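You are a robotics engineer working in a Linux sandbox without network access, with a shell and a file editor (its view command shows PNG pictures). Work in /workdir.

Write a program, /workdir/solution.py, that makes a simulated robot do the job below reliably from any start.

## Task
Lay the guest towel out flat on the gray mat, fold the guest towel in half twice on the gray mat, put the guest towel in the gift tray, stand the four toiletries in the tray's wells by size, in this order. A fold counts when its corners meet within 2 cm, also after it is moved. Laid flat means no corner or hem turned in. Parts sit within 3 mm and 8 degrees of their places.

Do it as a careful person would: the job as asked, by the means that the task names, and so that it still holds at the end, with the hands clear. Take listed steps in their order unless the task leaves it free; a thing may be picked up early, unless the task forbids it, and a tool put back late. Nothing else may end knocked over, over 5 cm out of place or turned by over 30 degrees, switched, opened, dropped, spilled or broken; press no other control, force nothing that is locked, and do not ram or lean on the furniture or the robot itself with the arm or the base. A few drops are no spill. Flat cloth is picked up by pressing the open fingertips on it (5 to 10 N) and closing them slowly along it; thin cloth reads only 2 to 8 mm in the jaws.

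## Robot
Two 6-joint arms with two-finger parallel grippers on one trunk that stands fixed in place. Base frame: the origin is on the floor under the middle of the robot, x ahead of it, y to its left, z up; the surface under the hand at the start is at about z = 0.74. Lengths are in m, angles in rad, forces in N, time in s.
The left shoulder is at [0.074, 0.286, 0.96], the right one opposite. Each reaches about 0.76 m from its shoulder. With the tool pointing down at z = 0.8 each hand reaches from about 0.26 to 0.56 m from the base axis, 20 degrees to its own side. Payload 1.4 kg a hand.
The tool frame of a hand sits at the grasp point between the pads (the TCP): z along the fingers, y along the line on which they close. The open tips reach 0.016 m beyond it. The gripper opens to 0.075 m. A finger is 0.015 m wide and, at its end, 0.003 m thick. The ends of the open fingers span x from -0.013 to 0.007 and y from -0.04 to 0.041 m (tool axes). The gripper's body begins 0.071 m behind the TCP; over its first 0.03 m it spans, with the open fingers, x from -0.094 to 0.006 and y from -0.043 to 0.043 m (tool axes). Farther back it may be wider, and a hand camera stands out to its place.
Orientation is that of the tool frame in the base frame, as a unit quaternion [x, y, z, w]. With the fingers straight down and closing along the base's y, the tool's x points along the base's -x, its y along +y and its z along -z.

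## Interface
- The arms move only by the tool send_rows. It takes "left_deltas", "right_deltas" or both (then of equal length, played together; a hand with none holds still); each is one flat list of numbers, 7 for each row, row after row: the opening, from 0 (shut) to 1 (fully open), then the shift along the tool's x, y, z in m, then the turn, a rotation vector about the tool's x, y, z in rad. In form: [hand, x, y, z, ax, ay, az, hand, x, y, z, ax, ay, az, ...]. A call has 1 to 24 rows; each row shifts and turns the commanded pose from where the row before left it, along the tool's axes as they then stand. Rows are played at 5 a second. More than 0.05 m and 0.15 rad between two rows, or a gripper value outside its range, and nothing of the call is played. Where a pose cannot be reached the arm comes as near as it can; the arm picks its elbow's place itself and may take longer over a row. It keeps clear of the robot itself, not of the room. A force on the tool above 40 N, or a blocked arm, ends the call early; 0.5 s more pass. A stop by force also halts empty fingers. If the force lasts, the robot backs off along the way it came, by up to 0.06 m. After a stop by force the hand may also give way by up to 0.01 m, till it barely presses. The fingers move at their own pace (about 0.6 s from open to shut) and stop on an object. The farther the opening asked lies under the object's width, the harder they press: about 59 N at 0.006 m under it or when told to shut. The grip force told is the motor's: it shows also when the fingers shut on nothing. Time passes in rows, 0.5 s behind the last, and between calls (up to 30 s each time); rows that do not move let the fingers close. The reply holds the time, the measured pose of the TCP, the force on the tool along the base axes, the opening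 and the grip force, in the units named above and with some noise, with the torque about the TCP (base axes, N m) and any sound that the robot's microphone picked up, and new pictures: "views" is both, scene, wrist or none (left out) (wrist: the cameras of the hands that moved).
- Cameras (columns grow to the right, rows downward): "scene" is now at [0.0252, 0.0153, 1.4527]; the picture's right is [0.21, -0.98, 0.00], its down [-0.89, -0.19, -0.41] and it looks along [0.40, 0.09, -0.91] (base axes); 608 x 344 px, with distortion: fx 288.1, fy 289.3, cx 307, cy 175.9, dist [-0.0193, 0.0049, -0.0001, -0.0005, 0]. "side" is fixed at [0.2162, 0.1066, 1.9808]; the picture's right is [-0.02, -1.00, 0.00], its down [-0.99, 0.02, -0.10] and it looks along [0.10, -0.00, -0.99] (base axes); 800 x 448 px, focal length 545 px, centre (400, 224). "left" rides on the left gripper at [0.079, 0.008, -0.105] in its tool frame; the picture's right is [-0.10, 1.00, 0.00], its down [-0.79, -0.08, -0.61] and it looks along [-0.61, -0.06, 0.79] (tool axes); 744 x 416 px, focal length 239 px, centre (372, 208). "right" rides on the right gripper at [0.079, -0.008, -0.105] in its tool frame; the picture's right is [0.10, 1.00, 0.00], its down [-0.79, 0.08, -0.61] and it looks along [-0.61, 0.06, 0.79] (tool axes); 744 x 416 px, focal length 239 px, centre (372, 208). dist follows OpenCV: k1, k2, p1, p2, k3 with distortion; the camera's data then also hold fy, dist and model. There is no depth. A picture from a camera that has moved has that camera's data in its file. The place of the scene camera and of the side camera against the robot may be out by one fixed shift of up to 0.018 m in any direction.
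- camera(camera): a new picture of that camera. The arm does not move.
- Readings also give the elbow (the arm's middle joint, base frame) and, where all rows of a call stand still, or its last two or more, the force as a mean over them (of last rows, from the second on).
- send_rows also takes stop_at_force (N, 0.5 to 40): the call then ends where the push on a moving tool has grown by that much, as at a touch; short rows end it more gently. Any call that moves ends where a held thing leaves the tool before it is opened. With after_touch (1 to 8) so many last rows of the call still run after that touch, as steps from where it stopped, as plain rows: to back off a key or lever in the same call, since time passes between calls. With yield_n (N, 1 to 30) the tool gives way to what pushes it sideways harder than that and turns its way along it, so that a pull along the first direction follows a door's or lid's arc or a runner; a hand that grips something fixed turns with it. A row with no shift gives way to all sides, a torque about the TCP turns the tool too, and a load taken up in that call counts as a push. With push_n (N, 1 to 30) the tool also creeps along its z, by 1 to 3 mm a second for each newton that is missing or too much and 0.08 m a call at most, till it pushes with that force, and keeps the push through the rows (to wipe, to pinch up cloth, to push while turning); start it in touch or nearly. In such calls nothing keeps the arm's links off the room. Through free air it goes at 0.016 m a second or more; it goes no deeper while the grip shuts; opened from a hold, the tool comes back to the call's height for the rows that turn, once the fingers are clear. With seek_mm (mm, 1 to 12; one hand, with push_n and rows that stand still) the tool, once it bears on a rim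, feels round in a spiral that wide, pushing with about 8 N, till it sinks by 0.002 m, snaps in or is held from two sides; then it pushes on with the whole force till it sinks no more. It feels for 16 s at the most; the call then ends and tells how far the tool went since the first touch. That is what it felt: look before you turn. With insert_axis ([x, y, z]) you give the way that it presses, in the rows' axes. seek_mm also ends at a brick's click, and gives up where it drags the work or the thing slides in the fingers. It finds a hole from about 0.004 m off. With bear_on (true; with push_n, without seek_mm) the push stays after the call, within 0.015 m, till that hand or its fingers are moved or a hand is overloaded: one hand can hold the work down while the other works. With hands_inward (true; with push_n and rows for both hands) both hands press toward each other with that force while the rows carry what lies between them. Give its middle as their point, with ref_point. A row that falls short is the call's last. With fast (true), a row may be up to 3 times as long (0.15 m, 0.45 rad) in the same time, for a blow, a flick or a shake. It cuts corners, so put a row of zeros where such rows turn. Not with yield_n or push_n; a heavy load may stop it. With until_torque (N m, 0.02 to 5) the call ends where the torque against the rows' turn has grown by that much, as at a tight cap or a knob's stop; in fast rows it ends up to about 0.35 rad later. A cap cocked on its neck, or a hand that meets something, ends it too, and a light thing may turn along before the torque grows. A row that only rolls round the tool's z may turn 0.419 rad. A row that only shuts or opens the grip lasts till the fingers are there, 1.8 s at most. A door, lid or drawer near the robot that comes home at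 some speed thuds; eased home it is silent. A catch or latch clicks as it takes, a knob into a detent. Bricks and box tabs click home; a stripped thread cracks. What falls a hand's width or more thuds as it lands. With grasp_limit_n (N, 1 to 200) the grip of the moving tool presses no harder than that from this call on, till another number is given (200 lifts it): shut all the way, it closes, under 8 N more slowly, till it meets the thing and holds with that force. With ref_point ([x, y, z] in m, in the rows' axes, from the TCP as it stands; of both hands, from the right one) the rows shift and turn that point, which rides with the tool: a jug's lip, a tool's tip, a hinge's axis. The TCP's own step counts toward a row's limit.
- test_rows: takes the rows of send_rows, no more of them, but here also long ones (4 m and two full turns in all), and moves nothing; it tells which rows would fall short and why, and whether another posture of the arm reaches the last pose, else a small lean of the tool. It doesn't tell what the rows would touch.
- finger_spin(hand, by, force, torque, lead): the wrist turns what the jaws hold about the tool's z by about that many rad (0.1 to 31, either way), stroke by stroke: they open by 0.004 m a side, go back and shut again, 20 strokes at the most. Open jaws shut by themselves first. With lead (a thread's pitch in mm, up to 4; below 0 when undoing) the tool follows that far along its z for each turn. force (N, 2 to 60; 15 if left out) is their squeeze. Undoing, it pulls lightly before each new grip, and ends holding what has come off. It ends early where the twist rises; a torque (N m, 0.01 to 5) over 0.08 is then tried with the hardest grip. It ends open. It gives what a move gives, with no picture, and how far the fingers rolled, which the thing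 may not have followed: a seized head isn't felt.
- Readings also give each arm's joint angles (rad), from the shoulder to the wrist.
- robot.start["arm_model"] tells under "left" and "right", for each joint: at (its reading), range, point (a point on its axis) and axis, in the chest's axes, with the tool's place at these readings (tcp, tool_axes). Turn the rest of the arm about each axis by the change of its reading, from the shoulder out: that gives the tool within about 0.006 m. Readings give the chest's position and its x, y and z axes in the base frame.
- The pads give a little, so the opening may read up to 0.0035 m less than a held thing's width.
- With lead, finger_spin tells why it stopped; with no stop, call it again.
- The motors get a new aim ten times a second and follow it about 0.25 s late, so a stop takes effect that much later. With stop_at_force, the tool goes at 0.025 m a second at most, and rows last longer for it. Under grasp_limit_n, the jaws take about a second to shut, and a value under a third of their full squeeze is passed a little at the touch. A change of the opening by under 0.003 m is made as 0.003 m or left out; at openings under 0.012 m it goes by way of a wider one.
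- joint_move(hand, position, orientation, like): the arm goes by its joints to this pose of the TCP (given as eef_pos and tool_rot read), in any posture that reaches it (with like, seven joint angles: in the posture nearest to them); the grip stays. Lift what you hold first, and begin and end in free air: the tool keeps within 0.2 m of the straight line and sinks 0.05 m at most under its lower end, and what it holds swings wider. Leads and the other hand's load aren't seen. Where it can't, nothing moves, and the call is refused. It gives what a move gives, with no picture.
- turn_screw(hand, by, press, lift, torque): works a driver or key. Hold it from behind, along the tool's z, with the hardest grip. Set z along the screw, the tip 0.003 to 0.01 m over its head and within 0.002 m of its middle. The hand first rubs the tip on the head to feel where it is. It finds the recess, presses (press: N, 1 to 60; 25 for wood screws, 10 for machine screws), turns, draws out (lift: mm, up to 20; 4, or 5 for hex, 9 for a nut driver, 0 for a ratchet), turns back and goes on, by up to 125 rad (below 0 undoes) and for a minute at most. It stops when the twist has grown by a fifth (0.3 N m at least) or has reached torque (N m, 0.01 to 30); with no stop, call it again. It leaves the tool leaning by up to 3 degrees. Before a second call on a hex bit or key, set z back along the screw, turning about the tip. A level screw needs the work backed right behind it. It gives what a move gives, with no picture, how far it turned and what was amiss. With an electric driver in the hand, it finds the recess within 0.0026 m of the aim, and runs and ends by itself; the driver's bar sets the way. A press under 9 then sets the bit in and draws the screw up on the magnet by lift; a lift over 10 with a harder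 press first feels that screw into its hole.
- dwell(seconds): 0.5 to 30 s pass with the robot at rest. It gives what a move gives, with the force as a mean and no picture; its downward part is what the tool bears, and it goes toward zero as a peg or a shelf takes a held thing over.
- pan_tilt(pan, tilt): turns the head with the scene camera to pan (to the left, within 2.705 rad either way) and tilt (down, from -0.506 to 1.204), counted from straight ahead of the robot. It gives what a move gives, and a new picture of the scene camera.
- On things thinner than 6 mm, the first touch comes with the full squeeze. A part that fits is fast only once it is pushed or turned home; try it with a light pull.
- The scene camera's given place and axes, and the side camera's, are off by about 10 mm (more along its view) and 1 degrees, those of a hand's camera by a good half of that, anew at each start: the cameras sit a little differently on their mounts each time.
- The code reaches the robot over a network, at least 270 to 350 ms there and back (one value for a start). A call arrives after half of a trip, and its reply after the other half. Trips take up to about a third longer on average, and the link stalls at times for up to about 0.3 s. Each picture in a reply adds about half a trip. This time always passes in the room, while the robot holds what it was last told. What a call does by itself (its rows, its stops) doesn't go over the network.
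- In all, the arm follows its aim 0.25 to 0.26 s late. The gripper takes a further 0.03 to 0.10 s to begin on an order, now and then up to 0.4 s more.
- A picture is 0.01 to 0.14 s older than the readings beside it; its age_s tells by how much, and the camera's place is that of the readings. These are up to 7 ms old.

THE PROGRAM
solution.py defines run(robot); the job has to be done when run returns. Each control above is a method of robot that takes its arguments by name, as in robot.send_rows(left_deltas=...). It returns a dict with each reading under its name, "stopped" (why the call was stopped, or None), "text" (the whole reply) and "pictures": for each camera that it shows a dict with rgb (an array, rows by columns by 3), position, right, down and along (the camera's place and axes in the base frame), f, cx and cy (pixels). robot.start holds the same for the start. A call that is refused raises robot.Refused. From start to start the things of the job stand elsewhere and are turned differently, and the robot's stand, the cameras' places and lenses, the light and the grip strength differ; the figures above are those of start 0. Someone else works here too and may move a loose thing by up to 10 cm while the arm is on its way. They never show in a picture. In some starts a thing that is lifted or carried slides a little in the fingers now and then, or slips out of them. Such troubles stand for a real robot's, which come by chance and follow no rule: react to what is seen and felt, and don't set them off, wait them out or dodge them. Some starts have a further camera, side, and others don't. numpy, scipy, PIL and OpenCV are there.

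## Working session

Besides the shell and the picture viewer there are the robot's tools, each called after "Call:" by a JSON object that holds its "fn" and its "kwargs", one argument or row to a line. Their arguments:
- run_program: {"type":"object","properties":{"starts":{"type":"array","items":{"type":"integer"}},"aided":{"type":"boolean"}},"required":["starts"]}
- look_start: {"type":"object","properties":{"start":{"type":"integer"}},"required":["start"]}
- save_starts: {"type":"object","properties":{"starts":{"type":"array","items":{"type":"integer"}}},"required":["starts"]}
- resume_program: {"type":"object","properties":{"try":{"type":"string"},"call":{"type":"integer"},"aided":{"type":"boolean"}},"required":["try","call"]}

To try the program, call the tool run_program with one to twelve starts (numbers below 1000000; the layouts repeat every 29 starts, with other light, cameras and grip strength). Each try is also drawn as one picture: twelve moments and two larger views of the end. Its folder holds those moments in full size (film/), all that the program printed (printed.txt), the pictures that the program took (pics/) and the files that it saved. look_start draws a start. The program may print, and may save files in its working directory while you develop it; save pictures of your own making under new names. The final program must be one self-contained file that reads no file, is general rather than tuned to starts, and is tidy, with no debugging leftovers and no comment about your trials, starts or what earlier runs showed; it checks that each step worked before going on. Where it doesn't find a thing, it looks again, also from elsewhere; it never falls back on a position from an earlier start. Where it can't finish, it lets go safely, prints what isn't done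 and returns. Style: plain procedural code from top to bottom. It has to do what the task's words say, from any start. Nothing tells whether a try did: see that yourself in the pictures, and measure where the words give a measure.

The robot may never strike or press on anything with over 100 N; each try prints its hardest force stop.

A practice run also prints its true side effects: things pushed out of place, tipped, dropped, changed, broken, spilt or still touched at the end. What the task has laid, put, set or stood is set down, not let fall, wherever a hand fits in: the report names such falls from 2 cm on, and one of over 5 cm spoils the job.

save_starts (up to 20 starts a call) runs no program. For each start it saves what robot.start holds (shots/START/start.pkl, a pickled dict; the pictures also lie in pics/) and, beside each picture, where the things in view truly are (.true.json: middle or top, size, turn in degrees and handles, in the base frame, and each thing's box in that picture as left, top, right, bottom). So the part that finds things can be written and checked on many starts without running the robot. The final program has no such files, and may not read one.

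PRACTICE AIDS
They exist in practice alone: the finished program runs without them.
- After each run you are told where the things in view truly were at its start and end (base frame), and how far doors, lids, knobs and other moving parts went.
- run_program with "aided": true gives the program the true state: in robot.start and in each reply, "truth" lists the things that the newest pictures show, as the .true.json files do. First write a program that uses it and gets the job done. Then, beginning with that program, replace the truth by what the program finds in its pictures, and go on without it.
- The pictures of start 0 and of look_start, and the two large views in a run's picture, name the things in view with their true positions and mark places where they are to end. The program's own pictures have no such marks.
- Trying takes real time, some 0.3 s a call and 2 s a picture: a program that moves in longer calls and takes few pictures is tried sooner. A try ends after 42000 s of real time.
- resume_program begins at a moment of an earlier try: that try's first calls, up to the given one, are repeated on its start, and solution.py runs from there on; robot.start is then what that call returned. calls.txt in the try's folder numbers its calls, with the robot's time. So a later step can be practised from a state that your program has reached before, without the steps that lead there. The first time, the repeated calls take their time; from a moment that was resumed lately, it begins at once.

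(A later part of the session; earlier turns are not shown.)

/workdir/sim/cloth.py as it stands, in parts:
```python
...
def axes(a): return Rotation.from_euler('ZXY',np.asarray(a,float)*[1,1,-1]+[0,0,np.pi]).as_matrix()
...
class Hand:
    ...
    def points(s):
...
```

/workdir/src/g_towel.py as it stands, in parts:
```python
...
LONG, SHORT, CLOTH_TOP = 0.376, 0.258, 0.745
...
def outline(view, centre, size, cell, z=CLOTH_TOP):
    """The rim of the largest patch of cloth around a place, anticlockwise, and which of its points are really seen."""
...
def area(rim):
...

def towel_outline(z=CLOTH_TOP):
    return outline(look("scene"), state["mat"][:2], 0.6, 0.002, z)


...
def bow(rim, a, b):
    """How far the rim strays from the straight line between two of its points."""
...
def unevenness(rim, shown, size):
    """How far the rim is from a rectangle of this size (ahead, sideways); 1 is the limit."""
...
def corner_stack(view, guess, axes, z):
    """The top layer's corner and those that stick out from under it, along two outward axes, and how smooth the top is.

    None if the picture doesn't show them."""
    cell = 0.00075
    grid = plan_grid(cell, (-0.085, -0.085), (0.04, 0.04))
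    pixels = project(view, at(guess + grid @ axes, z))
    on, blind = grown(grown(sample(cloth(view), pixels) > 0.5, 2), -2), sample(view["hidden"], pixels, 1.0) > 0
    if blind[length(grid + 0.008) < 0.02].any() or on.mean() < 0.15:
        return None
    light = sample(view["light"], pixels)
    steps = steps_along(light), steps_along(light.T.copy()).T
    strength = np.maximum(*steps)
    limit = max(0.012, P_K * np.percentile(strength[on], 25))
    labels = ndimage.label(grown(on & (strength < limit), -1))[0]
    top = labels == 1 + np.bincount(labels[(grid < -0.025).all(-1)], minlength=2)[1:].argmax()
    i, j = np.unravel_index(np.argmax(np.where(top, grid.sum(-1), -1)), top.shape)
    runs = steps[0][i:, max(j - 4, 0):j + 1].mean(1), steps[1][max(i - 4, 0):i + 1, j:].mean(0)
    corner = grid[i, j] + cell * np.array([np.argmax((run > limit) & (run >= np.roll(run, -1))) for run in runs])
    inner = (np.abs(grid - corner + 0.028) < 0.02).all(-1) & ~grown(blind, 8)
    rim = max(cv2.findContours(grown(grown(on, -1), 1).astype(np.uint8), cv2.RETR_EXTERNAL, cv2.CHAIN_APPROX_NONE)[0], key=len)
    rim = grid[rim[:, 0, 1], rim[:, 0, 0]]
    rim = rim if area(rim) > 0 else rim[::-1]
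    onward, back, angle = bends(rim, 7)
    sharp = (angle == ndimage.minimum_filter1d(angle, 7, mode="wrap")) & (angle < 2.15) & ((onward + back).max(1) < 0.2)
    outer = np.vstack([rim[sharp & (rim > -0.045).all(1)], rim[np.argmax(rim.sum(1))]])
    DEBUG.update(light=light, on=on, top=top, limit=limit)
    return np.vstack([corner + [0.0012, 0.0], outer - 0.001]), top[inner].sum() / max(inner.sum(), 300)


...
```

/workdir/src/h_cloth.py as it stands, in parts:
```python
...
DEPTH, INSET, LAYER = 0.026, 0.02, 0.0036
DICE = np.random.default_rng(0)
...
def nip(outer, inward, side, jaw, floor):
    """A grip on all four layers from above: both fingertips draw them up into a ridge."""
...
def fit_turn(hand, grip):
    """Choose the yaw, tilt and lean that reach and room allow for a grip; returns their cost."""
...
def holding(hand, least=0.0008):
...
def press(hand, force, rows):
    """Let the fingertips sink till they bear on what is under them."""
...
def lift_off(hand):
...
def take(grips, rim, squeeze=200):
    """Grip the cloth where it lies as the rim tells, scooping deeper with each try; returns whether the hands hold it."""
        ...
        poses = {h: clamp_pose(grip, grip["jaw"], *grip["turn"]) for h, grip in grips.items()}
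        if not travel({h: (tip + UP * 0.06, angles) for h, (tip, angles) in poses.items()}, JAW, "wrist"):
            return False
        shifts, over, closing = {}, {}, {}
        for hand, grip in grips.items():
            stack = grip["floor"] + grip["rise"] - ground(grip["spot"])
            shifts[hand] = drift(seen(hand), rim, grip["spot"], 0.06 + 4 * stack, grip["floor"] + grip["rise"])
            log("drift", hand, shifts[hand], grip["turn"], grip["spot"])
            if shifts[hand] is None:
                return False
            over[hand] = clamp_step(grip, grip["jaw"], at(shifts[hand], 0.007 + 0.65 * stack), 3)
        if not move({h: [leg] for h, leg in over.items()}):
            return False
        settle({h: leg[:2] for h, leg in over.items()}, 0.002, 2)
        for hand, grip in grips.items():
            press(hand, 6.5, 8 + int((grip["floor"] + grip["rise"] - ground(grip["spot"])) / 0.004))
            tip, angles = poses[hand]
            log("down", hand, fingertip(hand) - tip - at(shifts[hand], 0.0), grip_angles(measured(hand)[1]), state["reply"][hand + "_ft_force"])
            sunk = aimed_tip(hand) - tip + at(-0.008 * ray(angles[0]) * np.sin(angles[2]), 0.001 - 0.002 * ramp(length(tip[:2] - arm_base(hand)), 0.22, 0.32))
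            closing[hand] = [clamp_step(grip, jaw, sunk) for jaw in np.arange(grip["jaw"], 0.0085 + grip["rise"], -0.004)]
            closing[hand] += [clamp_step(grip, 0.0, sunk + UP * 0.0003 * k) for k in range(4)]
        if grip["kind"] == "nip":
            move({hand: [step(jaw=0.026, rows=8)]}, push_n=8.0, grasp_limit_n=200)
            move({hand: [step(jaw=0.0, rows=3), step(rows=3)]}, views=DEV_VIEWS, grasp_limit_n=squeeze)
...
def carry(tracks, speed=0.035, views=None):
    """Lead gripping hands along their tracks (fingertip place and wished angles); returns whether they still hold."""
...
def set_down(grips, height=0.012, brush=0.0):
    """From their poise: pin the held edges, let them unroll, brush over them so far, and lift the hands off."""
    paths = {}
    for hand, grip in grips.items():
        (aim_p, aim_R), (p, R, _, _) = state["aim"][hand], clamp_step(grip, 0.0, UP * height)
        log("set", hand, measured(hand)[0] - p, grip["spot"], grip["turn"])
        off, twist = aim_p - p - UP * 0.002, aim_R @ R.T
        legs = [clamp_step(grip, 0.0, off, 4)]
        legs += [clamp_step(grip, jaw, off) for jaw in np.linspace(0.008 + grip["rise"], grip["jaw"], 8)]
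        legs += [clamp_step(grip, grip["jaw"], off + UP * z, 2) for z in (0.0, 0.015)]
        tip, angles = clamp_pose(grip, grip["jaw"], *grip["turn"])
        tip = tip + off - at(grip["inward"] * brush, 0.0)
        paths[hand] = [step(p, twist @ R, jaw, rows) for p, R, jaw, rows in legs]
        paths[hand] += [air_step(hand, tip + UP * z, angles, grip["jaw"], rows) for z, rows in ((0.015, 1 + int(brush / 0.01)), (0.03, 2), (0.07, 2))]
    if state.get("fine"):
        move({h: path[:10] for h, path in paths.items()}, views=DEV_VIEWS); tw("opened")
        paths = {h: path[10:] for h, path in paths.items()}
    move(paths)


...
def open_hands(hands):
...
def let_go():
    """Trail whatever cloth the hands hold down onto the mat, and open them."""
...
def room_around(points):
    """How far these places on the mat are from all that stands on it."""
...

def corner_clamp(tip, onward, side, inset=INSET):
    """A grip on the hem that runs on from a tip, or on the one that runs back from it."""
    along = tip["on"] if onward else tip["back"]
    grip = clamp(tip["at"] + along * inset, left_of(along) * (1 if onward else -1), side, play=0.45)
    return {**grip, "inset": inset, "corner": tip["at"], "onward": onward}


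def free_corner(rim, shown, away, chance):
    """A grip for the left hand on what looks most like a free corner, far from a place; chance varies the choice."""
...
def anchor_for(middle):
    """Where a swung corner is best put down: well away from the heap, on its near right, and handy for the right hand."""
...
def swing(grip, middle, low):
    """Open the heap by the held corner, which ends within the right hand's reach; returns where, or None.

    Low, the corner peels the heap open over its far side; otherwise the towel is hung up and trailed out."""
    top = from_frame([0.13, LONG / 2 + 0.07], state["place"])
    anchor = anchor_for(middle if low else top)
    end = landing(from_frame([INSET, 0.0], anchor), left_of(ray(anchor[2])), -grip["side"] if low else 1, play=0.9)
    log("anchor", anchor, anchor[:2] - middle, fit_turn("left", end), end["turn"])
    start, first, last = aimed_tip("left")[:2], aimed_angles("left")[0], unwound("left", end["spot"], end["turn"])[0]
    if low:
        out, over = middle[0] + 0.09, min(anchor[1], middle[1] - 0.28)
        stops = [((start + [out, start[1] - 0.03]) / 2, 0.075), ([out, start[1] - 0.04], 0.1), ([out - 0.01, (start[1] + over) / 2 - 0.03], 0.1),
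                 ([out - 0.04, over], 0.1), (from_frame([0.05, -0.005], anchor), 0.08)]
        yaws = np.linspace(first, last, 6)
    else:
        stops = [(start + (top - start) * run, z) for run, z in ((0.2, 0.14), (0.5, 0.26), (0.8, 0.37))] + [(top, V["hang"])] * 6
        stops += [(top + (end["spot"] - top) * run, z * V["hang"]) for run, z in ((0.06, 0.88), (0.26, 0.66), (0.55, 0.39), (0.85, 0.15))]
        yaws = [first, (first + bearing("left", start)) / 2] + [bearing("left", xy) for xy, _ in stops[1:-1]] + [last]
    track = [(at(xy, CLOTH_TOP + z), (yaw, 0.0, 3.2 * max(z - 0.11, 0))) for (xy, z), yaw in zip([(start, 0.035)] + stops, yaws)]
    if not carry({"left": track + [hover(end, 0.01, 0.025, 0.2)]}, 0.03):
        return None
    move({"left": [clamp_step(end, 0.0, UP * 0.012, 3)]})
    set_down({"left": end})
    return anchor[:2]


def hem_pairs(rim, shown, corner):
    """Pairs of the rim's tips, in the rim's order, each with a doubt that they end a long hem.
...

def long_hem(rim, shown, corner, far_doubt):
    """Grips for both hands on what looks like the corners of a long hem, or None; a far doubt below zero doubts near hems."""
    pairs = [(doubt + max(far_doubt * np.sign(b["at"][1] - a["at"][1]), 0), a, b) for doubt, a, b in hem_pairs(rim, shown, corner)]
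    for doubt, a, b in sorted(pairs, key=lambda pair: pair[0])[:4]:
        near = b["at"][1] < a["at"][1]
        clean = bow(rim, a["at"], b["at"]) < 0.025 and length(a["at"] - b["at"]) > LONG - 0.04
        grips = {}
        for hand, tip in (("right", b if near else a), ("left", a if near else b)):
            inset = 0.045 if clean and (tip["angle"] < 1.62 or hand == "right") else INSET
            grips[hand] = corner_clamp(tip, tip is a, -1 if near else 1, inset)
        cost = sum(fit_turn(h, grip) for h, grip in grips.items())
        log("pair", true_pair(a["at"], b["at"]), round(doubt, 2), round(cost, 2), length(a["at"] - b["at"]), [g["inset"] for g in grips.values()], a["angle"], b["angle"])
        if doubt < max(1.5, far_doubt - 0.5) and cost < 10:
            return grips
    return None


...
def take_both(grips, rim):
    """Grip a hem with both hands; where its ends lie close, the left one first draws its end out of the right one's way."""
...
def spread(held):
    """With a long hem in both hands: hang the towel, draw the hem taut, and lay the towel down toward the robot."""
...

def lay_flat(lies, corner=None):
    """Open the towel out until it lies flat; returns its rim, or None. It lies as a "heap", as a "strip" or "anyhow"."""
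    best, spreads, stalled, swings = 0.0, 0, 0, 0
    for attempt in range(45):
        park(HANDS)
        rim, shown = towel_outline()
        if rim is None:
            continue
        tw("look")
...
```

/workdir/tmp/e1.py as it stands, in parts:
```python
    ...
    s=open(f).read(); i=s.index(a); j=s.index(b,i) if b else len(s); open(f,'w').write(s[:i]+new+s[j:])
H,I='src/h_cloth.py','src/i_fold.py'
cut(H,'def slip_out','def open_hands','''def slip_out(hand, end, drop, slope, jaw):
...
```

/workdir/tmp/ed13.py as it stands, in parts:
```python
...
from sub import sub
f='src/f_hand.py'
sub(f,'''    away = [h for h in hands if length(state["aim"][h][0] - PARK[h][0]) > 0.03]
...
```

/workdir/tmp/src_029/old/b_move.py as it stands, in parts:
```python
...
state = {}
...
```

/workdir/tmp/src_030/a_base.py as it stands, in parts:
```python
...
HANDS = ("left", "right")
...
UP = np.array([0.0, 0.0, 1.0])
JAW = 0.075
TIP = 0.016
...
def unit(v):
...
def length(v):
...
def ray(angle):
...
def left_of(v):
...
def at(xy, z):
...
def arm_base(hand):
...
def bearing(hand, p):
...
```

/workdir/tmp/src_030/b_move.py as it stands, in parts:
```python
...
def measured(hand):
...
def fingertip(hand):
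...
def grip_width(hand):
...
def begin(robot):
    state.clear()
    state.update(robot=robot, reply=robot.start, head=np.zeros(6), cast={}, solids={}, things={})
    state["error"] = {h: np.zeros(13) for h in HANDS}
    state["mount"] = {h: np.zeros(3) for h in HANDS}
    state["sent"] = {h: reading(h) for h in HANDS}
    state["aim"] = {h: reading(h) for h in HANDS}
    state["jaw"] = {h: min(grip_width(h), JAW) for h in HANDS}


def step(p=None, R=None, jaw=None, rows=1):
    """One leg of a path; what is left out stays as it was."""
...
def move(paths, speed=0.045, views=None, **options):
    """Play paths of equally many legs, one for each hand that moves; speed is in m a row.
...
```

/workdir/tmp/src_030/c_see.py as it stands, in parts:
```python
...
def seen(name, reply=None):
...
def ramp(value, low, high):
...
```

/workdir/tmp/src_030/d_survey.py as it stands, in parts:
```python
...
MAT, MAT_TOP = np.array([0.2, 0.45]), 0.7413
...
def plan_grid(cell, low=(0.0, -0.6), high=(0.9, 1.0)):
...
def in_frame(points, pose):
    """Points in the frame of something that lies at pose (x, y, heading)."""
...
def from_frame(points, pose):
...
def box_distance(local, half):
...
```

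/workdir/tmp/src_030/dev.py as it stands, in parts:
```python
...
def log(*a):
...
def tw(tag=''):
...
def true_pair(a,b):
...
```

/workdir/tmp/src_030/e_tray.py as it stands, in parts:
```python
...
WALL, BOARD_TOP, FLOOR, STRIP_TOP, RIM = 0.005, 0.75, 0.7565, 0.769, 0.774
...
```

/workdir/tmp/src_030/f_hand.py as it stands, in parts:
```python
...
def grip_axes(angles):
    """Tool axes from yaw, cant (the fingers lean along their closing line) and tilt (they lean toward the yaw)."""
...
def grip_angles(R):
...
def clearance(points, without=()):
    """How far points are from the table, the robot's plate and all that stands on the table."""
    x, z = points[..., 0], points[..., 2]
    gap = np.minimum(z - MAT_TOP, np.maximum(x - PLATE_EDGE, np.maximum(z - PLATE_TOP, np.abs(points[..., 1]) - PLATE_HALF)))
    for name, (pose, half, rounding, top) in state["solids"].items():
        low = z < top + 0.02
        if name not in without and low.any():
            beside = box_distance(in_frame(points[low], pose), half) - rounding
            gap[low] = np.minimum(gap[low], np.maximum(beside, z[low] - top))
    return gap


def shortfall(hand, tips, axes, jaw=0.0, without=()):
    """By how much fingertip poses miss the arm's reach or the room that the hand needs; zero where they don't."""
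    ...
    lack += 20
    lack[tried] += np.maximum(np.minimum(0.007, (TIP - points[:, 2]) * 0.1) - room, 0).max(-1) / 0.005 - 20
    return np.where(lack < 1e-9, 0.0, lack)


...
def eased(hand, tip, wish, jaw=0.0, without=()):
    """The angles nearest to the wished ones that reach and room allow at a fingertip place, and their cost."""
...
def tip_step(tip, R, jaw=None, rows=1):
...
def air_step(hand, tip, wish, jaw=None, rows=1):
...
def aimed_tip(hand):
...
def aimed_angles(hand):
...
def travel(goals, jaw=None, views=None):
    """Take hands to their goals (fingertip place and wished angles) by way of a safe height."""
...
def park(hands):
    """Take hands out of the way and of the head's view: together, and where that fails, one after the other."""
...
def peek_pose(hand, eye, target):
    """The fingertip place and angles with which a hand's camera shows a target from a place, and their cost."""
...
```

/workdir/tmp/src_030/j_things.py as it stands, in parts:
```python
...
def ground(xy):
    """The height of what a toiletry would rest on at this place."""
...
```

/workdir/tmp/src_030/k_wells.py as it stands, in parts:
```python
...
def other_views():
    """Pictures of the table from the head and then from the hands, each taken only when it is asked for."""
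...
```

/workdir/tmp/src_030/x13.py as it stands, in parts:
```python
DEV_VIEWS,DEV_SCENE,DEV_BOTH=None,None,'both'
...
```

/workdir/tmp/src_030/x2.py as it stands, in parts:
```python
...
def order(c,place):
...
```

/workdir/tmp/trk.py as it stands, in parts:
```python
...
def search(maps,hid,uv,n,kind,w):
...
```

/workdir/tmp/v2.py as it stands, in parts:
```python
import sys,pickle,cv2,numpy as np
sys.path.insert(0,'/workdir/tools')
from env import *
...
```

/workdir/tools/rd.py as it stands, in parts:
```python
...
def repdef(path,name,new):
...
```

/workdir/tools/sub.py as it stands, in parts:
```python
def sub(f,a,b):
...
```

```bash
cd /workdir && sed -n '/^def slip_out/,/^def pat/p' tmp/src_029/h_cloth.py | head -14; python3 tools/cc.py 029 | grep -E "slip|  w[0-9]|before|after" | cut -c1-120 | head -60; python3 tools/cc.py 028 | grep -E "  w[0-9]" | awk '{printf "%s ",$1}'; cat tools/sub.py tools/rd.py tools/build.sh
```

```text
def slip_out(hand, end, drop, slope, jaw):
    """Lower the slanted fingers so far, raise the upper one, and draw them out from under the edge that they hold."""
    p, R = state["aim"][hand]
    log("slip", fingertip(hand) - at(end["spot"], end["floor"]), grip_angles(measured(hand)[1]), grip_width(hand))
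    loose = p - UP * drop + R[:, 1] * np.sign(R[2, 1]) * (jaw - grip_width(hand)) / 2
    move({hand: [step(p - UP * drop, rows=3), step(loose, jaw=jaw, rows=3), step(rows=2)]}, views=DEV_VIEWS)
    tw("opened")
    p = loose + at(-end["inward"], slope) * (end["depth"] + 0.015)
    move({hand: [step(p, rows=7), air_step(hand, p + R[:, 2] * TIP + UP * 0.05, aimed_angles(hand) * [1, 0.5, 1])]})


def pat(hand, spot, yaw, top):
start2088 [277] (0.0,0.027,0.05,'slip') left 1 0.0 0.0
    before   al +0.0 +0.4 +1.2 -1.2  ac +0.0 -0.2 -0.9 -1.4  z +0.2 +0.7 +1.3 +2.1
    w16.3    al -3.1 -3.0 -2.4 -3.0  ac -0.5 -0.6 -1.0 -1.8  z +0.3 +0.7 +1.5 +2.8
    after    al +0.0 +1.0 +1.5 -0.8  ac +0.0 -0.4 -1.7 -1.7  z +0.2 +0.4 +1.4 +2.7
    before   al +0.0 +0.8 +0.8 -1.2  ac +0.0 -0.6 -2.0 -1.4  z +0.2 +0.4 +1.2 +2.1
    w16.7    al -4.2 -4.1 -3.5 -3.9  ac -0.1 -1.0 -2.1 -1.4  z +0.5 +1.1 +1.9 +2.5
    after    al +0.0 +14.8 +14.8 +12.6  ac +0.0 -3.5 -4.3 -4.6  z +0.8 +0.2 +1.3 +1.6
    before   al +0.0 -0.0 +0.7 -0.3  ac +0.0 -0.2 -0.4 +0.2  z +0.2 +1.2 +2.2 +2.3
    w12.4    al -4.6 -3.7 -2.7 -2.7  ac -0.6 -0.7 +0.1 +0.1  z +0.7 +1.9 +3.3 +4.1
    after    al +0.0 +0.6 +2.2 +0.9  ac +0.0 -0.1 +0.2 +1.0  z +0.2 +0.8 +1.5 +2.1
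start2119 [310] (0.0,0.045,0.05,'slip') left 1 0.0 0.0
    before   al +0.0 +0.7 +2.1 +0.7  ac +0.0 +0.2 +0.9 +1.3  z +0.2 +0.8 +1.5 +2.0
    w12.0    al -0.9 -0.9 +0.8 +0.2  ac -0.8 -0.5 -1.0 +0.4  z +0.5 +1.5 +4.0 +3.7
    after    al +0.0 +9.0 +10.7 +9.4  ac +0.0 -4.7 -3.2 -2.7  z +0.2 +0.2 +0.3 +1.1
start2149 [252] (0.0,0.045,0.05,'slip') left 1 0.0 0.0
    before   al +0.0 -0.4 +0.7 -2.3  ac +0.0 +0.4 +0.0 +0.1  z +0.2 +0.7 +1.4 +3.4
    w15.2    al -2.7 -2.9 -1.8 -3.0  ac -0.5 +0.3 +0.4 -0.4  z +0.6 +1.4 +3.1 +3.4
    after    al +0.0 +0.2 +1.6 -0.2  ac +0.0 +0.7 +0.1 +0.8  z +0.2 +0.5 +1.3 +2.5
    before   al +0.0 +0.3 +1.5 -0.3  ac +0.0 +0.8 +0.1 +0.8  z +0.2 +0.5 +1.2 +2.3
    w17.6    al -3.0 -2.7 -2.3 -2.6  ac +0.1 +0.8 +0.2 +1.2  z +0.3 +0.6 +1.4 +2.9
    after    al +0.0 -1.2 -0.0 -2.1  ac +0.0 +1.4 +0.9 +1.3  z +1.9 +2.2 +2.3 +4.2
start2149 [362] (0.6,0.005,0.062,'slip') left 1 0.0 0.0
    before   al +0.0 -0.3 +0.5 -1.0  ac +0.0 +1.9 +0.6 +2.0  z +1.8 +2.0 +2.2 +3.9
    w16.8    al -2.2 -1.7 -1.6 -1.9  ac -0.4 +1.5 -0.2 +1.6  z +1.3 +1.6 +2.0 +2.7
    after    al +0.0 +0.5 +1.3 +0.0  ac +0.0 +1.7 +0.3 +2.0  z +2.1 +2.6 +2.9 +4.2
start2149 [418] (0.3,0.015,0.062,'slip') left 1 0.0 0.0
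    before   al +0.0 +0.1 +1.0 -0.4  ac +0.0 +1.8 +0.5 +2.0  z +1.9 +2.2 +2.6 +3.9
    w15.2    al -1.9 -1.7 -1.1 -2.6  ac +0.4 +2.0 +0.6 +3.0  z +2.2 +3.0 +3.2 +3.7
    after    al +0.0 +0.7 +1.5 -0.0  ac +0.0 +1.5 +0.4 +2.2  z +2.7 +3.5 +3.9 +5.0
start2149 [478] (0.0,0.027,0.05,'slip') left 1 0.0 0.0
    before   al +0.0 +0.2 +1.2 -0.8  ac +0.0 +1.8 +1.1 +2.2  z +1.9 +2.5 +2.8 +3.9
    w16.8    al -1.0 -1.7 -1.2 -2.7  ac +0.1 +2.0 +1.5 +2.8  z +1.8 +2.2 +2.5 +2.8
    after    al +0.0 +12.8 +13.7 +12.3  ac +0.0 -2.1 -3.2 -2.4  z +1.0 +2.1 +2.1 +3.5
start2241 [259] (0.3,0.015,0.062,'slip') left 1 0.0 0.0
    before   al +0.0 +0.0 +1.2 -0.5  ac +0.0 +0.3 +0.9 +0.9  z +0.2 +0.7 +1.6 +2.6
    w13.6    al -4.6 -4.1 -1.6 -2.6  ac -0.6 -0.6 +0.6 +0.7  z +0.8 +1.3 +4.6 +4.3
    after    al +0.0 +1.3 +3.4 +2.3  ac +0.0 +0.3 +0.8 +1.3  z +0.2 +0.2 +0.3 +1.3
start2241 [319] (0.0,0.027,0.05,'slip') left 1 0.0 0.0
    before   al +0.0 +1.2 +3.1 +1.7  ac +0.0 +0.6 +1.7 +1.9  z +0.2 +0.2 +0.4 +1.2
    w12.8    al -1.1 -0.3 +0.8 +0.0  ac -0.2 +0.4 +0.8 +2.4  z +0.1 +1.8 +3.2 +3.2
    after    al +0.0 +2.5 +4.1 +3.0  ac +0.0 -3.9 -2.7 -2.0  z +0.2 +0.2 +0.4 +1.2
    before   al +0.0 -0.1 +1.9 +1.3  ac +0.0 -4.6 -4.6 -3.4  z +0.2 +0.2 +0.4 +1.0
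    w14.6    al -0.4 -2.2 -1.4 -1.3  ac -0.6 -5.1 -4.7 -3.5  z +0.5 +0.2 +1.3 +1.5
    after    al +0.0 +2.6 +3.8 +3.2  ac +0.0 -5.6 -11.8 -9.9  z +0.2 +0.2 +0.5 +1.6
    before   al +0.0 -0.2 +1.0 -2.0  ac +0.0 -0.2 -0.4 +1.6  z +0.2 +0.8 +2.0 +2.1
    w13.1    al -3.7 -3.2 -2.6 -3.0  ac -0.6 -0.8 -0.7 +1.0  z +0.5 +1.2 +2.3 +3.1
    after    al +0.0 +0.3 +1.2 -1.3  ac +0.0 +0.8 +0.6 +3.7  z +0.2 +0.9 +1.3 +2.2
start2302 [311] (0.0,0.045,0.05,'slip') left 1 0.0 0.0
    before   al +0.0 -0.0 +0.9 -2.6  ac +0.0 +0.8 +0.9 +2.8  z +0.2 +0.7 +0.9 +2.0
    w14.2    al -3.8 -2.1 -0.9 -3.3  ac -0.3 +0.8 +0.4 +2.6  z +0.5 +2.8 +4.1 +2.8
    after    al +0.0 -0.0 +0.9 -2.1  ac +0.0 -0.3 -0.8 +1.3  z +0.2 +0.8 +1.3 +2.2
    before   al +0.0 +0.0 +1.0 -2.3  ac +0.0 -0.3 -0.6 +1.1  z +0.2 +0.8 +1.3 +2.1
    w16.0    al -3.6 -3.1 -2.6 -3.5  ac -0.1 -0.6 -0.5 +1.3  z +0.3 +1.1 +1.7 +2.2
    after    al +0.0 +0.3 +1.3 -1.2  ac +0.0 -0.7 -1.8 +0.4  z +0.2 +0.8 +1.2 +2.3
start2302 [431] (0.6,0.005,0.062,'slip') left 1 0.0 0.0
    before   al +0.0 -0.1 +0.3 -0.8  ac +0.0 -0.7 -2.2 +0.9  z +0.2 +0.7 +1.2 +2.2
    w14.8    al -4.1 -3.6 -3.3 -3.1  ac -0.1 -0.8 -2.0 +1.3  z +0.5 +1.1 +0.9 +3.5
    after    al +0.0 +0.3 +0.3 -1.0  ac +0.0 -1.6 -3.1 +0.7  z +0.2 +0.4 +0.7 +2.1
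start2302 [493] (0.3,0.015,0.062,'slip') left 1 0.0 0.0
    before   al +0.0 +0.6 +0.9 -1.1  ac +0.0 -1.6 -3.1 +0.4  z +0.2 +0.4 +0.8 +1.9
def sub(f,a,b):
    s=open(f).read(); assert s.count(a)==1,(f,a,s.count(a)); open(f,'w').write(s.replace(a,b))
import re
def repdef(path,name,new):
    s=open(path).read(); m=re.search(r'^def '+name+r'\(.*?(?=^\n\n(?:def |# -)|\Z)',s,re.S|re.M); assert m,name
    open(path,'w').write(s[:m.start()]+new.strip('\n')+'\n'*bool(new.strip())+s[m.end():] if new.strip() else s[:m.start()]+s[m.end():].lstrip('\n'))
#!/bin/bash
cd /workdir; cat $(for n in "$@"; do echo src/$n.py; done) > solution.py; python -m py_compile solution.py && wc -l solution.py
```

```bash
cd /workdir && cat > tmp/w1.py <<'EOF'
import sys,re,glob,numpy as np
for d in sorted(glob.glob('/workdir/runs/02[789]_*')):
    on=False; order=None
    for l in open(d+'/log.txt'):
        m=re.match(r'\[(\d+)\] ([\w ]+?) TOWEL (\[\[.*?\]\])',l)
        if m:
            c=np.array(eval(m[3]))*100
            if m[2]=='fold1':
                y=np.argsort(c[:,1]); R=y[:2][np.argsort(c[y[:2],2])]; Lf=y[2:][np.argsort(c[y[2:],2])]; order=[Lf[0],Lf[1],R[1],R[0]][::-1]
                if '027' in d: order=order[::-1]
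            if order is None: continue
            c=c[order]; sp=np.linalg.norm(c[:,None,:2]-c[:,:2],axis=-1).max()
            if m[2]=='nipped': on=True; ws=[]; over=None; t=m[1]; sp0=prev
            if m[2]=='over4': over=c[:,2]-c[3,2]
            if on and m[2] in('after mat','after tray'):
                on=False
                if sp0<3.6: print(d[-13:].replace('start',''),t,m[2][6:],'span %.1f>%.1f'%(sp0,sp),'w',w0,' '.join(ws[:5]),'dz',None if over is None else np.round(over[:3],1),last)
            prev=sp
        k=re.match(r'\[\d+\] closed \w+ \[(.*?)\] ([\d.]+)',l)
        if k: w0='%.1f'%(float(k[2])*1000)
        if 'scene.png' in l: last=re.search(r"(\d+_scene.png)",l)[1]
        k=re.search(r' w([\d.]+) g([\d.]+)',l)
        if on and k and l.startswith('  #'): ws.append('%.1f'%(float(k[1])*1000))
EOF
python3 tmp/w1.py | sort -t'>' -k2 -n | cut -c1-130
```

```text
028_1886 272 tray span 2.8>1.8 w 16.0 10.8 10.8 10.6 10.6 10.6 dz [-2.2 -1.2 -0.4] 146_scene.png
029_2149 266 mat span 3.0>1.9 w 15.2 11.2 11.2 11.2 11.2 11.2 dz [-2.2 -1.3  0.8] 141_scene.png
029_2149 376 mat span 2.2>2.1 w 16.8 13.2 13.2 13.2 13.2 13.2 dz [-1.2 -0.4  0.1] 188_scene.png
027_1482 302 mat span 2.2>2.2 w 14.7 14.1 14.1 14.1 14.4 14.1 dz [-3.1 -2.  -1.4] 157_scene.png
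028_1968 314 tray span 1.8>2.2 w 13.2 11.3 9.7 9.7 10.1 10.1 dz [3.  1.6 1. ] 164_scene.png
029_2119 267 mat span 1.2>2.2 w 12.4 10.0 10.0 10.0 10.0 10.0 dz [-3.6 -2.1 -0.4] 145_scene.png
029_2088 296 mat span 2.5>2.3 w 16.3 11.8 10.3 10.3 10.3 10.3 dz [-2.1 -1.6 -0.5] 155_scene.png
029_2149 437 mat span 2.0>2.4 w 15.2 12.0 12.0 12.0 11.6 11.6 dz [-1.  -0.1  1.2] 212_scene.png
029_2149 320 mat span 1.9>2.5 w 17.6 10.4 8.4 8.4 8.4 8.4 dz [-2.3 -1.8 -1. ] 166_scene.png
028_2048 291 tray span 2.2>2.6 w 16.2 12.6 10.9 10.9 10.9 10.9 dz [-1.6 -0.5 -0.5] 161_scene.png
028_1791 284 tray span 1.9>2.7 w 8.9 8.5 8.5 8.5 8.5 8.5 dz [-1.7 -1.  -0.7] 154_scene.png
027_1482 355 tray span 2.2>3.0 w 9.3 8.7 8.4 8.4 8.4 8.4 dz [-2.8 -2.7 -2.4] 179_scene.png
028_1743 362 tray span 3.2>3.0 w 9.2 9.0 9.0 9.0 9.0 8.9 dz [-0.2  0.7  1.3] 182_scene.png
028_1743 314 tray span 1.6>3.2 w 8.6 8.5 8.3 8.3 8.2 7.9 dz [-1.5 -0.8 -0.1] 163_scene.png
027_1663 421 tray span 2.6>3.3 w 9.7 9.2 9.2 9.2 9.2 9.2 dz [-4.1 -1.9 -3.2] 203_scene.png
028_1926 281 tray span 2.5>3.3 w 19.1 16.6 15.7 15.7 15.5 15.7 dz [-4.8 -3.5 -2.9] 148_scene.png
029_2241 277 mat span 1.7>3.5 w 13.6 10.1 10.1 10.1 9.9 9.9 dz [-3.8 -3.1  0.8] 148_scene.png
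027_1596 393 tray span 3.0>3.6 w 14.7 13.4 13.2 13.2 13.2 13.2 dz [-4.2 -0.2  1.4] 192_scene.png
029_2302 451 mat span 3.3>4.0 w 14.8 12.6 12.6 12.6 11.3 11.3 dz [-2.9 -2.1 -2.2] 222_scene.png
027_1633 407 mat span 2.8>4.1 w 8.6 7.8 7.8 7.8 7.8 7.8 dz [-2.6 -1.7 -1.7] 203_scene.png
027_1529 307 mat span 2.9>4.7 w 8.8 8.2 7.8 7.8 7.8 7.5 dz [-3.1 -2.2 -2.2] 157_scene.png
029_2241 338 mat span 3.5>5.0 w 12.8 7.8 7.8 7.8 7.8 7.8 dz [-18.1  -1.1   0.5] 174_scene.png
029_2365 287 mat span 2.2>6.0 w 18.6 16.8 16.8 16.8 16.8 16.8 dz [-2.5 -1.1 -0.6] 154_scene.png
028_1886 326 tray span 1.8>6.8 w 15.6 12.4 12.4 12.4 12.4 12.4 dz [-4.  -2.9 -0.9] 167_scene.png
028_1968 360 tray span 2.2>6.8 w 17.8 14.9 14.9 14.9 14.9 14.9 dz [3.9 0.5 0.6] 181_scene.png
027_1663 476 mat span 3.3>7.0 w 8.1 7.7 7.3 7.3 7.5 7.5 dz [-17.6  -2.6  -2.2] 224_scene.png
029_2119 326 mat span 2.3>11.2 w 12.0 8.8 8.8 8.8 8.8 8.8 dz [-19.2  -3.    0.7] 170_scene.png
029_2149 497 mat span 2.3>14.1 w 16.8 6.8 6.8 6.8 6.8 6.8 dz [-17.8   0.4   1.9] 236_scene.png
029_2088 352 mat span 2.2>15.4 w 16.7 11.0 11.0 11.0 11.0 11.0 dz [-19.8  -1.2  -0.2] 180_scene.png
027_1433 324 mat span 3.4>20.8 w 7.7 6.2 6.2 6.2 6.2 6.0 dz [-18.2  -1.4   2.1] 170_scene.png
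028_1791 328 tray span 2.7>23.0 w 12.9 11.8 11.5 11.5 11.5 11.5 dz [-3.8 -3.7 -3.5] 173_scene.png
028_1866 297 tray span 3.6>23.8 w 20.5 17.3 17.3 16.2 16.2 16.2 dz [-2.9 -1.6  0.9] 160_scene.png
028_2000 292 tray span 1.8>24.4 w 20.3 18.6 18.6 18.6 18.6 18.6 dz [-3.4 -2.5 -0.8] 159_scene.png
```

```bash
cd /workdir && cp -r src tmp/src_030b && python3 - <<'EOF'
import sys; sys.path.insert(0,'/workdir/tools')
from sub import sub
from rd import repdef
# ---- room
f='src/f_hand.py'
sub(f,'''            beside = box_distance(in_frame(points[low], pose), half) - rounding
''','''            beside = box_distance(in_frame(points[low], pose), half) - rounding - state["berth"] * (rounding > 0)
''')
sub(f,'''room, 0).max(-1) / 0.005 - 20''','''room, 0).max(-1) / 0.003 - 20''')
sub('src/b_move.py','''solids={}, things={})''','''solids={}, things={}, berth=0.0)''')
# ---- seeing
f='src/g_towel.py'
repdef(f,'towel_outline','''
def towel_outline(thick=0.004):
    """The rim of the towel, which lies so thick, and which of its points are really seen; looks from elsewhere if it has to."""
    for view in other_views():
        rim, shown = outline(view, state["mat"][:2], 0.6, 0.002, MAT_TOP + thick)
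        if rim is not None:
            floor = ground(rim.mean(0))
            return (rim, shown) if floor == MAT_TOP else outline(view, state["mat"][:2], 0.6, 0.002, floor + thick)
    raise LookupError("the towel is not to be seen")
''')
sub(f,"P_K * np","3 * np"); sub(f,'''    DEBUG.update(light=light, on=on, top=top, limit=limit)\n''','')
open(f,'a').write('''

def peek_at_stack(corner, axes, z):
    """Look down on stacked corners with a hand's camera; returns what corner_stack tells, or None."""
    middle, options = corner - 0.01 * axes.sum(0), []
    for hand in [h for h in HANDS if length(middle - arm_base(h)) < 0.68]:
        for extra, eye in ((0.0, (0.02, 0.02, 0.16)), (0.5, (0.02, 0.02, 0.19)), (0.6, (-0.01, 0.03, 0.17)), (0.6, (0.03, -0.01, 0.17))):
            goal, cost = peek_pose(hand, at(middle + eye[:2] @ axes, z + eye[2]), at(middle, z))
            options.append((cost + extra + 2 * length(middle - arm_base(hand)) + 0.3 * (hand == "right"), hand, goal))
    for cost, hand, goal in sorted(options, key=lambda option: option[0])[:4]:
        park([other for other in HANDS if other != hand])
        if cost < 12 and travel({hand: goal}, JAW, "wrist"):
            found = corner_stack(seen(hand), corner, axes, z)
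            dev_stack(found, corner, axes, cost)
            if found:
                return found
    return None
''')
# ---- gripping
f='src/h_cloth.py'
sub(f,'''            if shifts[hand] is None:
                return False
''','''            if shifts[hand] is None or fit_turn(hand, {**grip, "spot": grip["spot"] + shifts[hand]}) > 16:
                return False
''')
sub(f,'''            press(hand, 6.5, 8 + int(''','''            press(hand, grip.get("force", 6.5), 8 + int(''')
sub(f,'''for z in (0.0, 0.015)]''','''for z in (0.0, V["brush"])]''')
sub(f,'''((0.015, 1 + int(brush / 0.01)), (0.03, 2), (0.07, 2))]
    if state.get("fine"):
        move({h: path[:10] for h, path in paths.items()}, views=DEV_VIEWS); tw("opened")
        paths = {h: path[10:] for h, path in paths.items()}
''','''((V["brush"], 1 + int(brush / 0.01)), (0.04, 2), (0.07, 2))]
''')
repdef(f,'slip_out','''
def slip_out(hand, end, drop, slope, widen):
    """Lower the slanted fingers so far, raise the upper one, and draw them out from under the edge that they hold."""
    p, R = state["aim"][hand]
    log("slip", fingertip(hand) - at(end["spot"], end["floor"]), grip_angles(measured(hand)[1]), grip_width(hand))
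    jaw, loose = grip_width(hand) + widen, p - UP * drop + R[:, 1] * np.sign(R[2, 1]) * widen / 2
    move({hand: [step(p - UP * drop, rows=3), step(loose, jaw=jaw, rows=3), step(rows=2)]}, views=DEV_VIEWS)
    tw("opened")
    p = loose + at(-end["inward"], slope) * (end["depth"] + 0.025)
    move({hand: [step(p, rows=9), air_step(hand, p + R[:, 2] * TIP + UP * 0.05, aimed_angles(hand) * [1, 0.5, 1], jaw + 0.02, 3)]})
''')
repdef(f,'slide','''
def slide(spot, shift, spin=0.0):
    """Press on the cloth with the open fingertips and push it along, turning it about them."""
    options, level = [], ground(spot) + 0.004
    for hand in HANDS:
        wish = np.array([(bearing(hand, spot) + bearing(hand, spot + shift) - spin) / 2, 0.0, 0.0])
        angles, cost = eased(hand, at(spot, level), wish, JAW)
        last, more = eased(hand, at(spot + shift, level), angles + [spin, 0, 0], JAW)
        options.append((cost + more + 3 * (abs(angles[1]) + abs(last[1])) + length(spot - arm_base(hand)), hand, angles, last))
    cost, hand, angles, last = min(options, key=lambda option: option[0])
    log("slide", hand, round(cost, 2), spot, shift, spin, angles, last)
    park([other for other in HANDS if other != hand])
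    if cost < 16 and travel({hand: (at(spot, level + 0.055), angles)}, JAW):
        press(hand, 6.5, 20)
        move({hand: [tip_step(aimed_tip(hand) + at(shift, 0.0), grip_axes(last)), step(rows=2)]}, 0.012, push_n=6.5)
        lift_off(hand)
''')
sub(f,'''def corner_clamp(tip, onward, side, inset=INSET):''','''def depths(rim, cell=0.015):
    """Places on the cloth, and how far within its rim they lie."""
    spots = plan_grid(cell, rim.min(0), rim.max(0)).reshape(-1, 2)
    within = np.array([cv2.pointPolygonTest(rim.astype(np.float32), spot, True) for spot in spots.astype(np.float32).tolist()])
    return spots[within > 0], within[within > 0]


def fetch(rim):
    """Take the towel by a ridge in its middle, lift it clear of everything and hold it over the work place."""
    spots, within = depths(rim)
    walls = clearance(at(spots, FLOOR + 0.009))
    options = []
    for spot in spots[np.argsort(-np.minimum(within, 0.035) - 2 * np.minimum(np.where(walls < 0.009, walls - 0.04, 0), 0) + 0.1 * length(spots - rim.mean(0)))[:6]]:
        for hand in HANDS:
            for inward in ray(bearing(hand, spot) + np.array([0.5, 0.25, 0.75]) * np.pi):
                grip = nip(spot - inward * 0.025, inward, 1, 0.05, ground(spot))
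                options.append((fit_turn(hand, grip) + length(spot - arm_base(hand)) + DICE.random(), hand, grip))
    _, hand, grip = min(options, key=lambda option: option[0])
    log("fetch", _, hand, grip["spot"])
    if take({hand: grip}, rim) and grip_width(hand) < 0.024:
        top, yaw = from_frame([0.14, -0.06], state["place"]), aimed_angles(hand)[0]
        stops = (grip["spot"], 0.08), (grip["spot"], 0.25), (0.8 * grip["spot"] + 0.2 * top, 0.38), (top, 0.38)
        carry({hand: [(at(xy, MAT_TOP + z), (yaw, 0.0, 3.2 * max(z - 0.11, 0))) for xy, z in stops]}, 0.03)


def corner_clamp(tip, onward, side, inset=INSET, depth=DEPTH):''')
sub(f,'''(1 if onward else -1), side, play=0.45)''','''(1 if onward else -1), side, depth, play=0.45)''')
repdef(f,'long_hem','''
def hem_grips(rim, a, b, near, inset, doubled):
    """Grips for both hands on the hem between two tips; on doubled cloth they take the top layer alone."""
    clean = bow(rim, a["at"], b["at"]) < 0.025 and length(a["at"] - b["at"]) > LONG - 0.04
    grips = {}
    for hand, tip in (("right", b if near else a), ("left", a if near else b)):
        wide = clean and not doubled and (tip["angle"] < 1.62 or hand == "right")
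        grips[hand] = corner_clamp(tip, tip is a, -1 if near else 1, inset if wide else INSET, 0.034 if doubled else DEPTH)
        if doubled:
            grips[hand].update(rise=V["thin"], floor=MAT_TOP + 2 * LAYER - V["thin"])
    return grips


def helpful_shift(rim, grips):
    """A shift of the towel that brings grips within the hands' reach and room, or None."""
    shifts = np.array([[0, 5], [0, -5], [-5, 0], [4, 0], [-4, 6], [-4, -6], [4, 6], [0, 10], [0, -10], [-9, 0], [-7, 9], [-7, -9]]) / 100
    for shift in shifts:
        if room_around(rim + shift).min() > min(room_around(rim).min(), 0.03) - 0.002 and (rim + shift)[:, 0].min() > 0.2:
            if all(fit_turn(h, {**grip, "spot": grip["spot"] + 0.8 * shift}) < 5 for h, grip in grips.items()):
                return shift
    return None


def long_hem(rim, shown, corner, far_doubt, inset, doubled):
    """Grips for both hands on what looks like the corners of a long hem, or None, and the shift that the towel needs for them.

    A far doubt below zero doubts near hems."""
    pairs = [(doubt + max(far_doubt * np.sign(b["at"][1] - a["at"][1]), 0), a, b) for doubt, a, b in hem_pairs(rim, shown, corner)]
    beyond = []
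    for doubt, a, b in sorted((pair for pair in pairs if pair[0] < max(1.5, far_doubt - 0.5)), key=lambda pair: pair[0])[:4]:
        run = unit(b["at"] - a["at"])[1]
        for near in [run < 0] + [run >= 0] * int(abs(run) < 0.45):
            grips = hem_grips(rim, a, b, near, inset, doubled)
            cost = sum(fit_turn(h, grip) for h, grip in grips.items())
            log("pair", true_pair(a["at"], b["at"]), round(doubt, 2), round(cost, 2), length(a["at"] - b["at"]), [g["inset"] for g in grips.values()], a["angle"], b["angle"])
            if cost < 10:
                return grips, None
            beyond.append(grips)
    for grips in beyond[:2]:
        shift = helpful_shift(rim, grips)
        if shift is not None:
            return grips, shift
    return None, None


def draw_along(rim, shift):
    """Shift a crumpled towel by its leading side, so that the rest follows."""
    spots, within = depths(rim)
    offsets = spots - rim.mean(0)
    slide(spots[np.argmax(offsets @ unit(shift) - 0.5 * np.abs(offsets @ left_of(unit(shift))) + 4 * np.minimum(within, 0.035)
                          - 2 * np.maximum(0.27 - spots[:, 0] - min(shift[0], 0), 0) + 2 * np.minimum(room_around(spots + shift), 0.06))], shift)
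''')
repdef(f,'lay_flat','''
def lay_flat(lies):
    """Open the towel out until it lies flat at the work place; returns its rim, or None. It lies "heaped", "doubled" or "anyhow"."""
    best, spreads, stalled, swings, shifts, misses, corner = 0.0, 0, 0, 0, 0, 0, None
    for attempt in range(45):
        rim, shown = towel_outline()
        tw("look")
        uneven, opened, middle = unevenness(rim, shown, np.array([SHORT, LONG])), area(rim) / (LONG * SHORT), rim.mean(0)
        astray = np.abs(in_frame(middle, state["place"]) - [SHORT / 2, 0]).max()
        log("uneven", uneven, opened, lies, spreads, stalled, round(astray, 3))
        if uneven.max() < 1 and astray < 0.04 and box_distance(in_frame(rim, state["mat"]), MAT).max() < 0.002:
            return rim
        if out_of_time():
            break
        if misses > 2 or (room_around(rim) < -0.005).mean() > 0.35:
            fetch(rim)
            let_go()
            lies, misses, corner = "anyhow", 0, None
            continue
        if lies == "heaped" and not attempt:
            anchor = anchor_for(middle)[:2]
            crowded = max(0.3 - length(anchor - middle), 0) + max(0.055 - room_around(anchor), 0)
            if crowded > 0.02:
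                slide(middle, ray(state["place"][2] + np.pi / 2) * min(crowded + 0.01, 0.09))
                continue
        if opened > best + 0.03:
            best, stalled = opened, 0
        doubled = lies == "doubled" and opened < 0.62 and not swings
        if doubled:
            far_doubt = 2.0 if spreads else -2.0
        elif not spreads:
            far_doubt = 3.0 if lies == "heaped" and swings == 1 else 0.3
        else:
            far_doubt = -0.8 if stalled % 2 or opened < 0.6 and not stalled else 0.5
        promising = opened > 0.42 and stalled < 2 + doubled + 3 * ramp(opened, 0.6, 0.9) and (swings or lies != "heaped" or opened > 0.68)
        grips, shift = long_hem(rim, shown, corner, far_doubt, 0.045 + 0.02 * (stalled > 1), doubled) if promising else (None, None)
        if shift is not None and shifts < 2:
            draw_along(rim, shift)
            shifts, corner = shifts + 1, None if corner is None else corner + shift
            continue
        if grips and shift is None:
            done = take_both(grips, rim) and spread(grips)
            spreads, stalled, corner = spreads + done, stalled + 1, None if done or stalled else corner
            if not done and holding("left") and not holding("right") and aimed_tip("left")[2] > 0.82:
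                log("LOST")
                open_hands(["right"])
                park(["right"])
                corner = swing(grips["left"], middle, False)
                best, spreads, swings = 0.0, 0, swings + 1
        else:
            grip = free_corner(rim, shown, middle if corner is None else corner, 0.7 * (attempt > 1))
            corner = swing(grip, middle, lies == "heaped" and not swings) if grip and take({"left": grip}, rim) else None
            done = corner is not None
            best, spreads, swings = 0.0, 0, swings + done
        shifts, misses = 0, 0 if done else misses + 1
        if not done:
            log("MISS")
            let_go()
    return None
''')
s=open(f).read().replace('V["hang"])] * 6','0.46)] * 6').replace('z * V["hang"]) for run, z in ((0.06, 0.88), (0.26, 0.66), (0.55, 0.39), (0.85, 0.15))]','z) for run, z in ((0.06, 0.405), (0.26, 0.305), (0.55, 0.18), (0.85, 0.07))]'); open(f,'w').write(s)
EOF
grep -n 'V\[' src/h_cloth.py | cut -c1-120
```

```text
192:        legs += [clamp_step(grip, grip["jaw"], off + UP * z, 2) for z in (0.0, V["brush"])]
196:        paths[hand] += [air_step(hand, tip + UP * z, angles, grip["jaw"], rows) for z, rows in ((V["brush"], 1 + int
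390:            grips[hand].update(rise=V["thin"], floor=MAT_TOP + 2 * LAYER - V["thin"])
```

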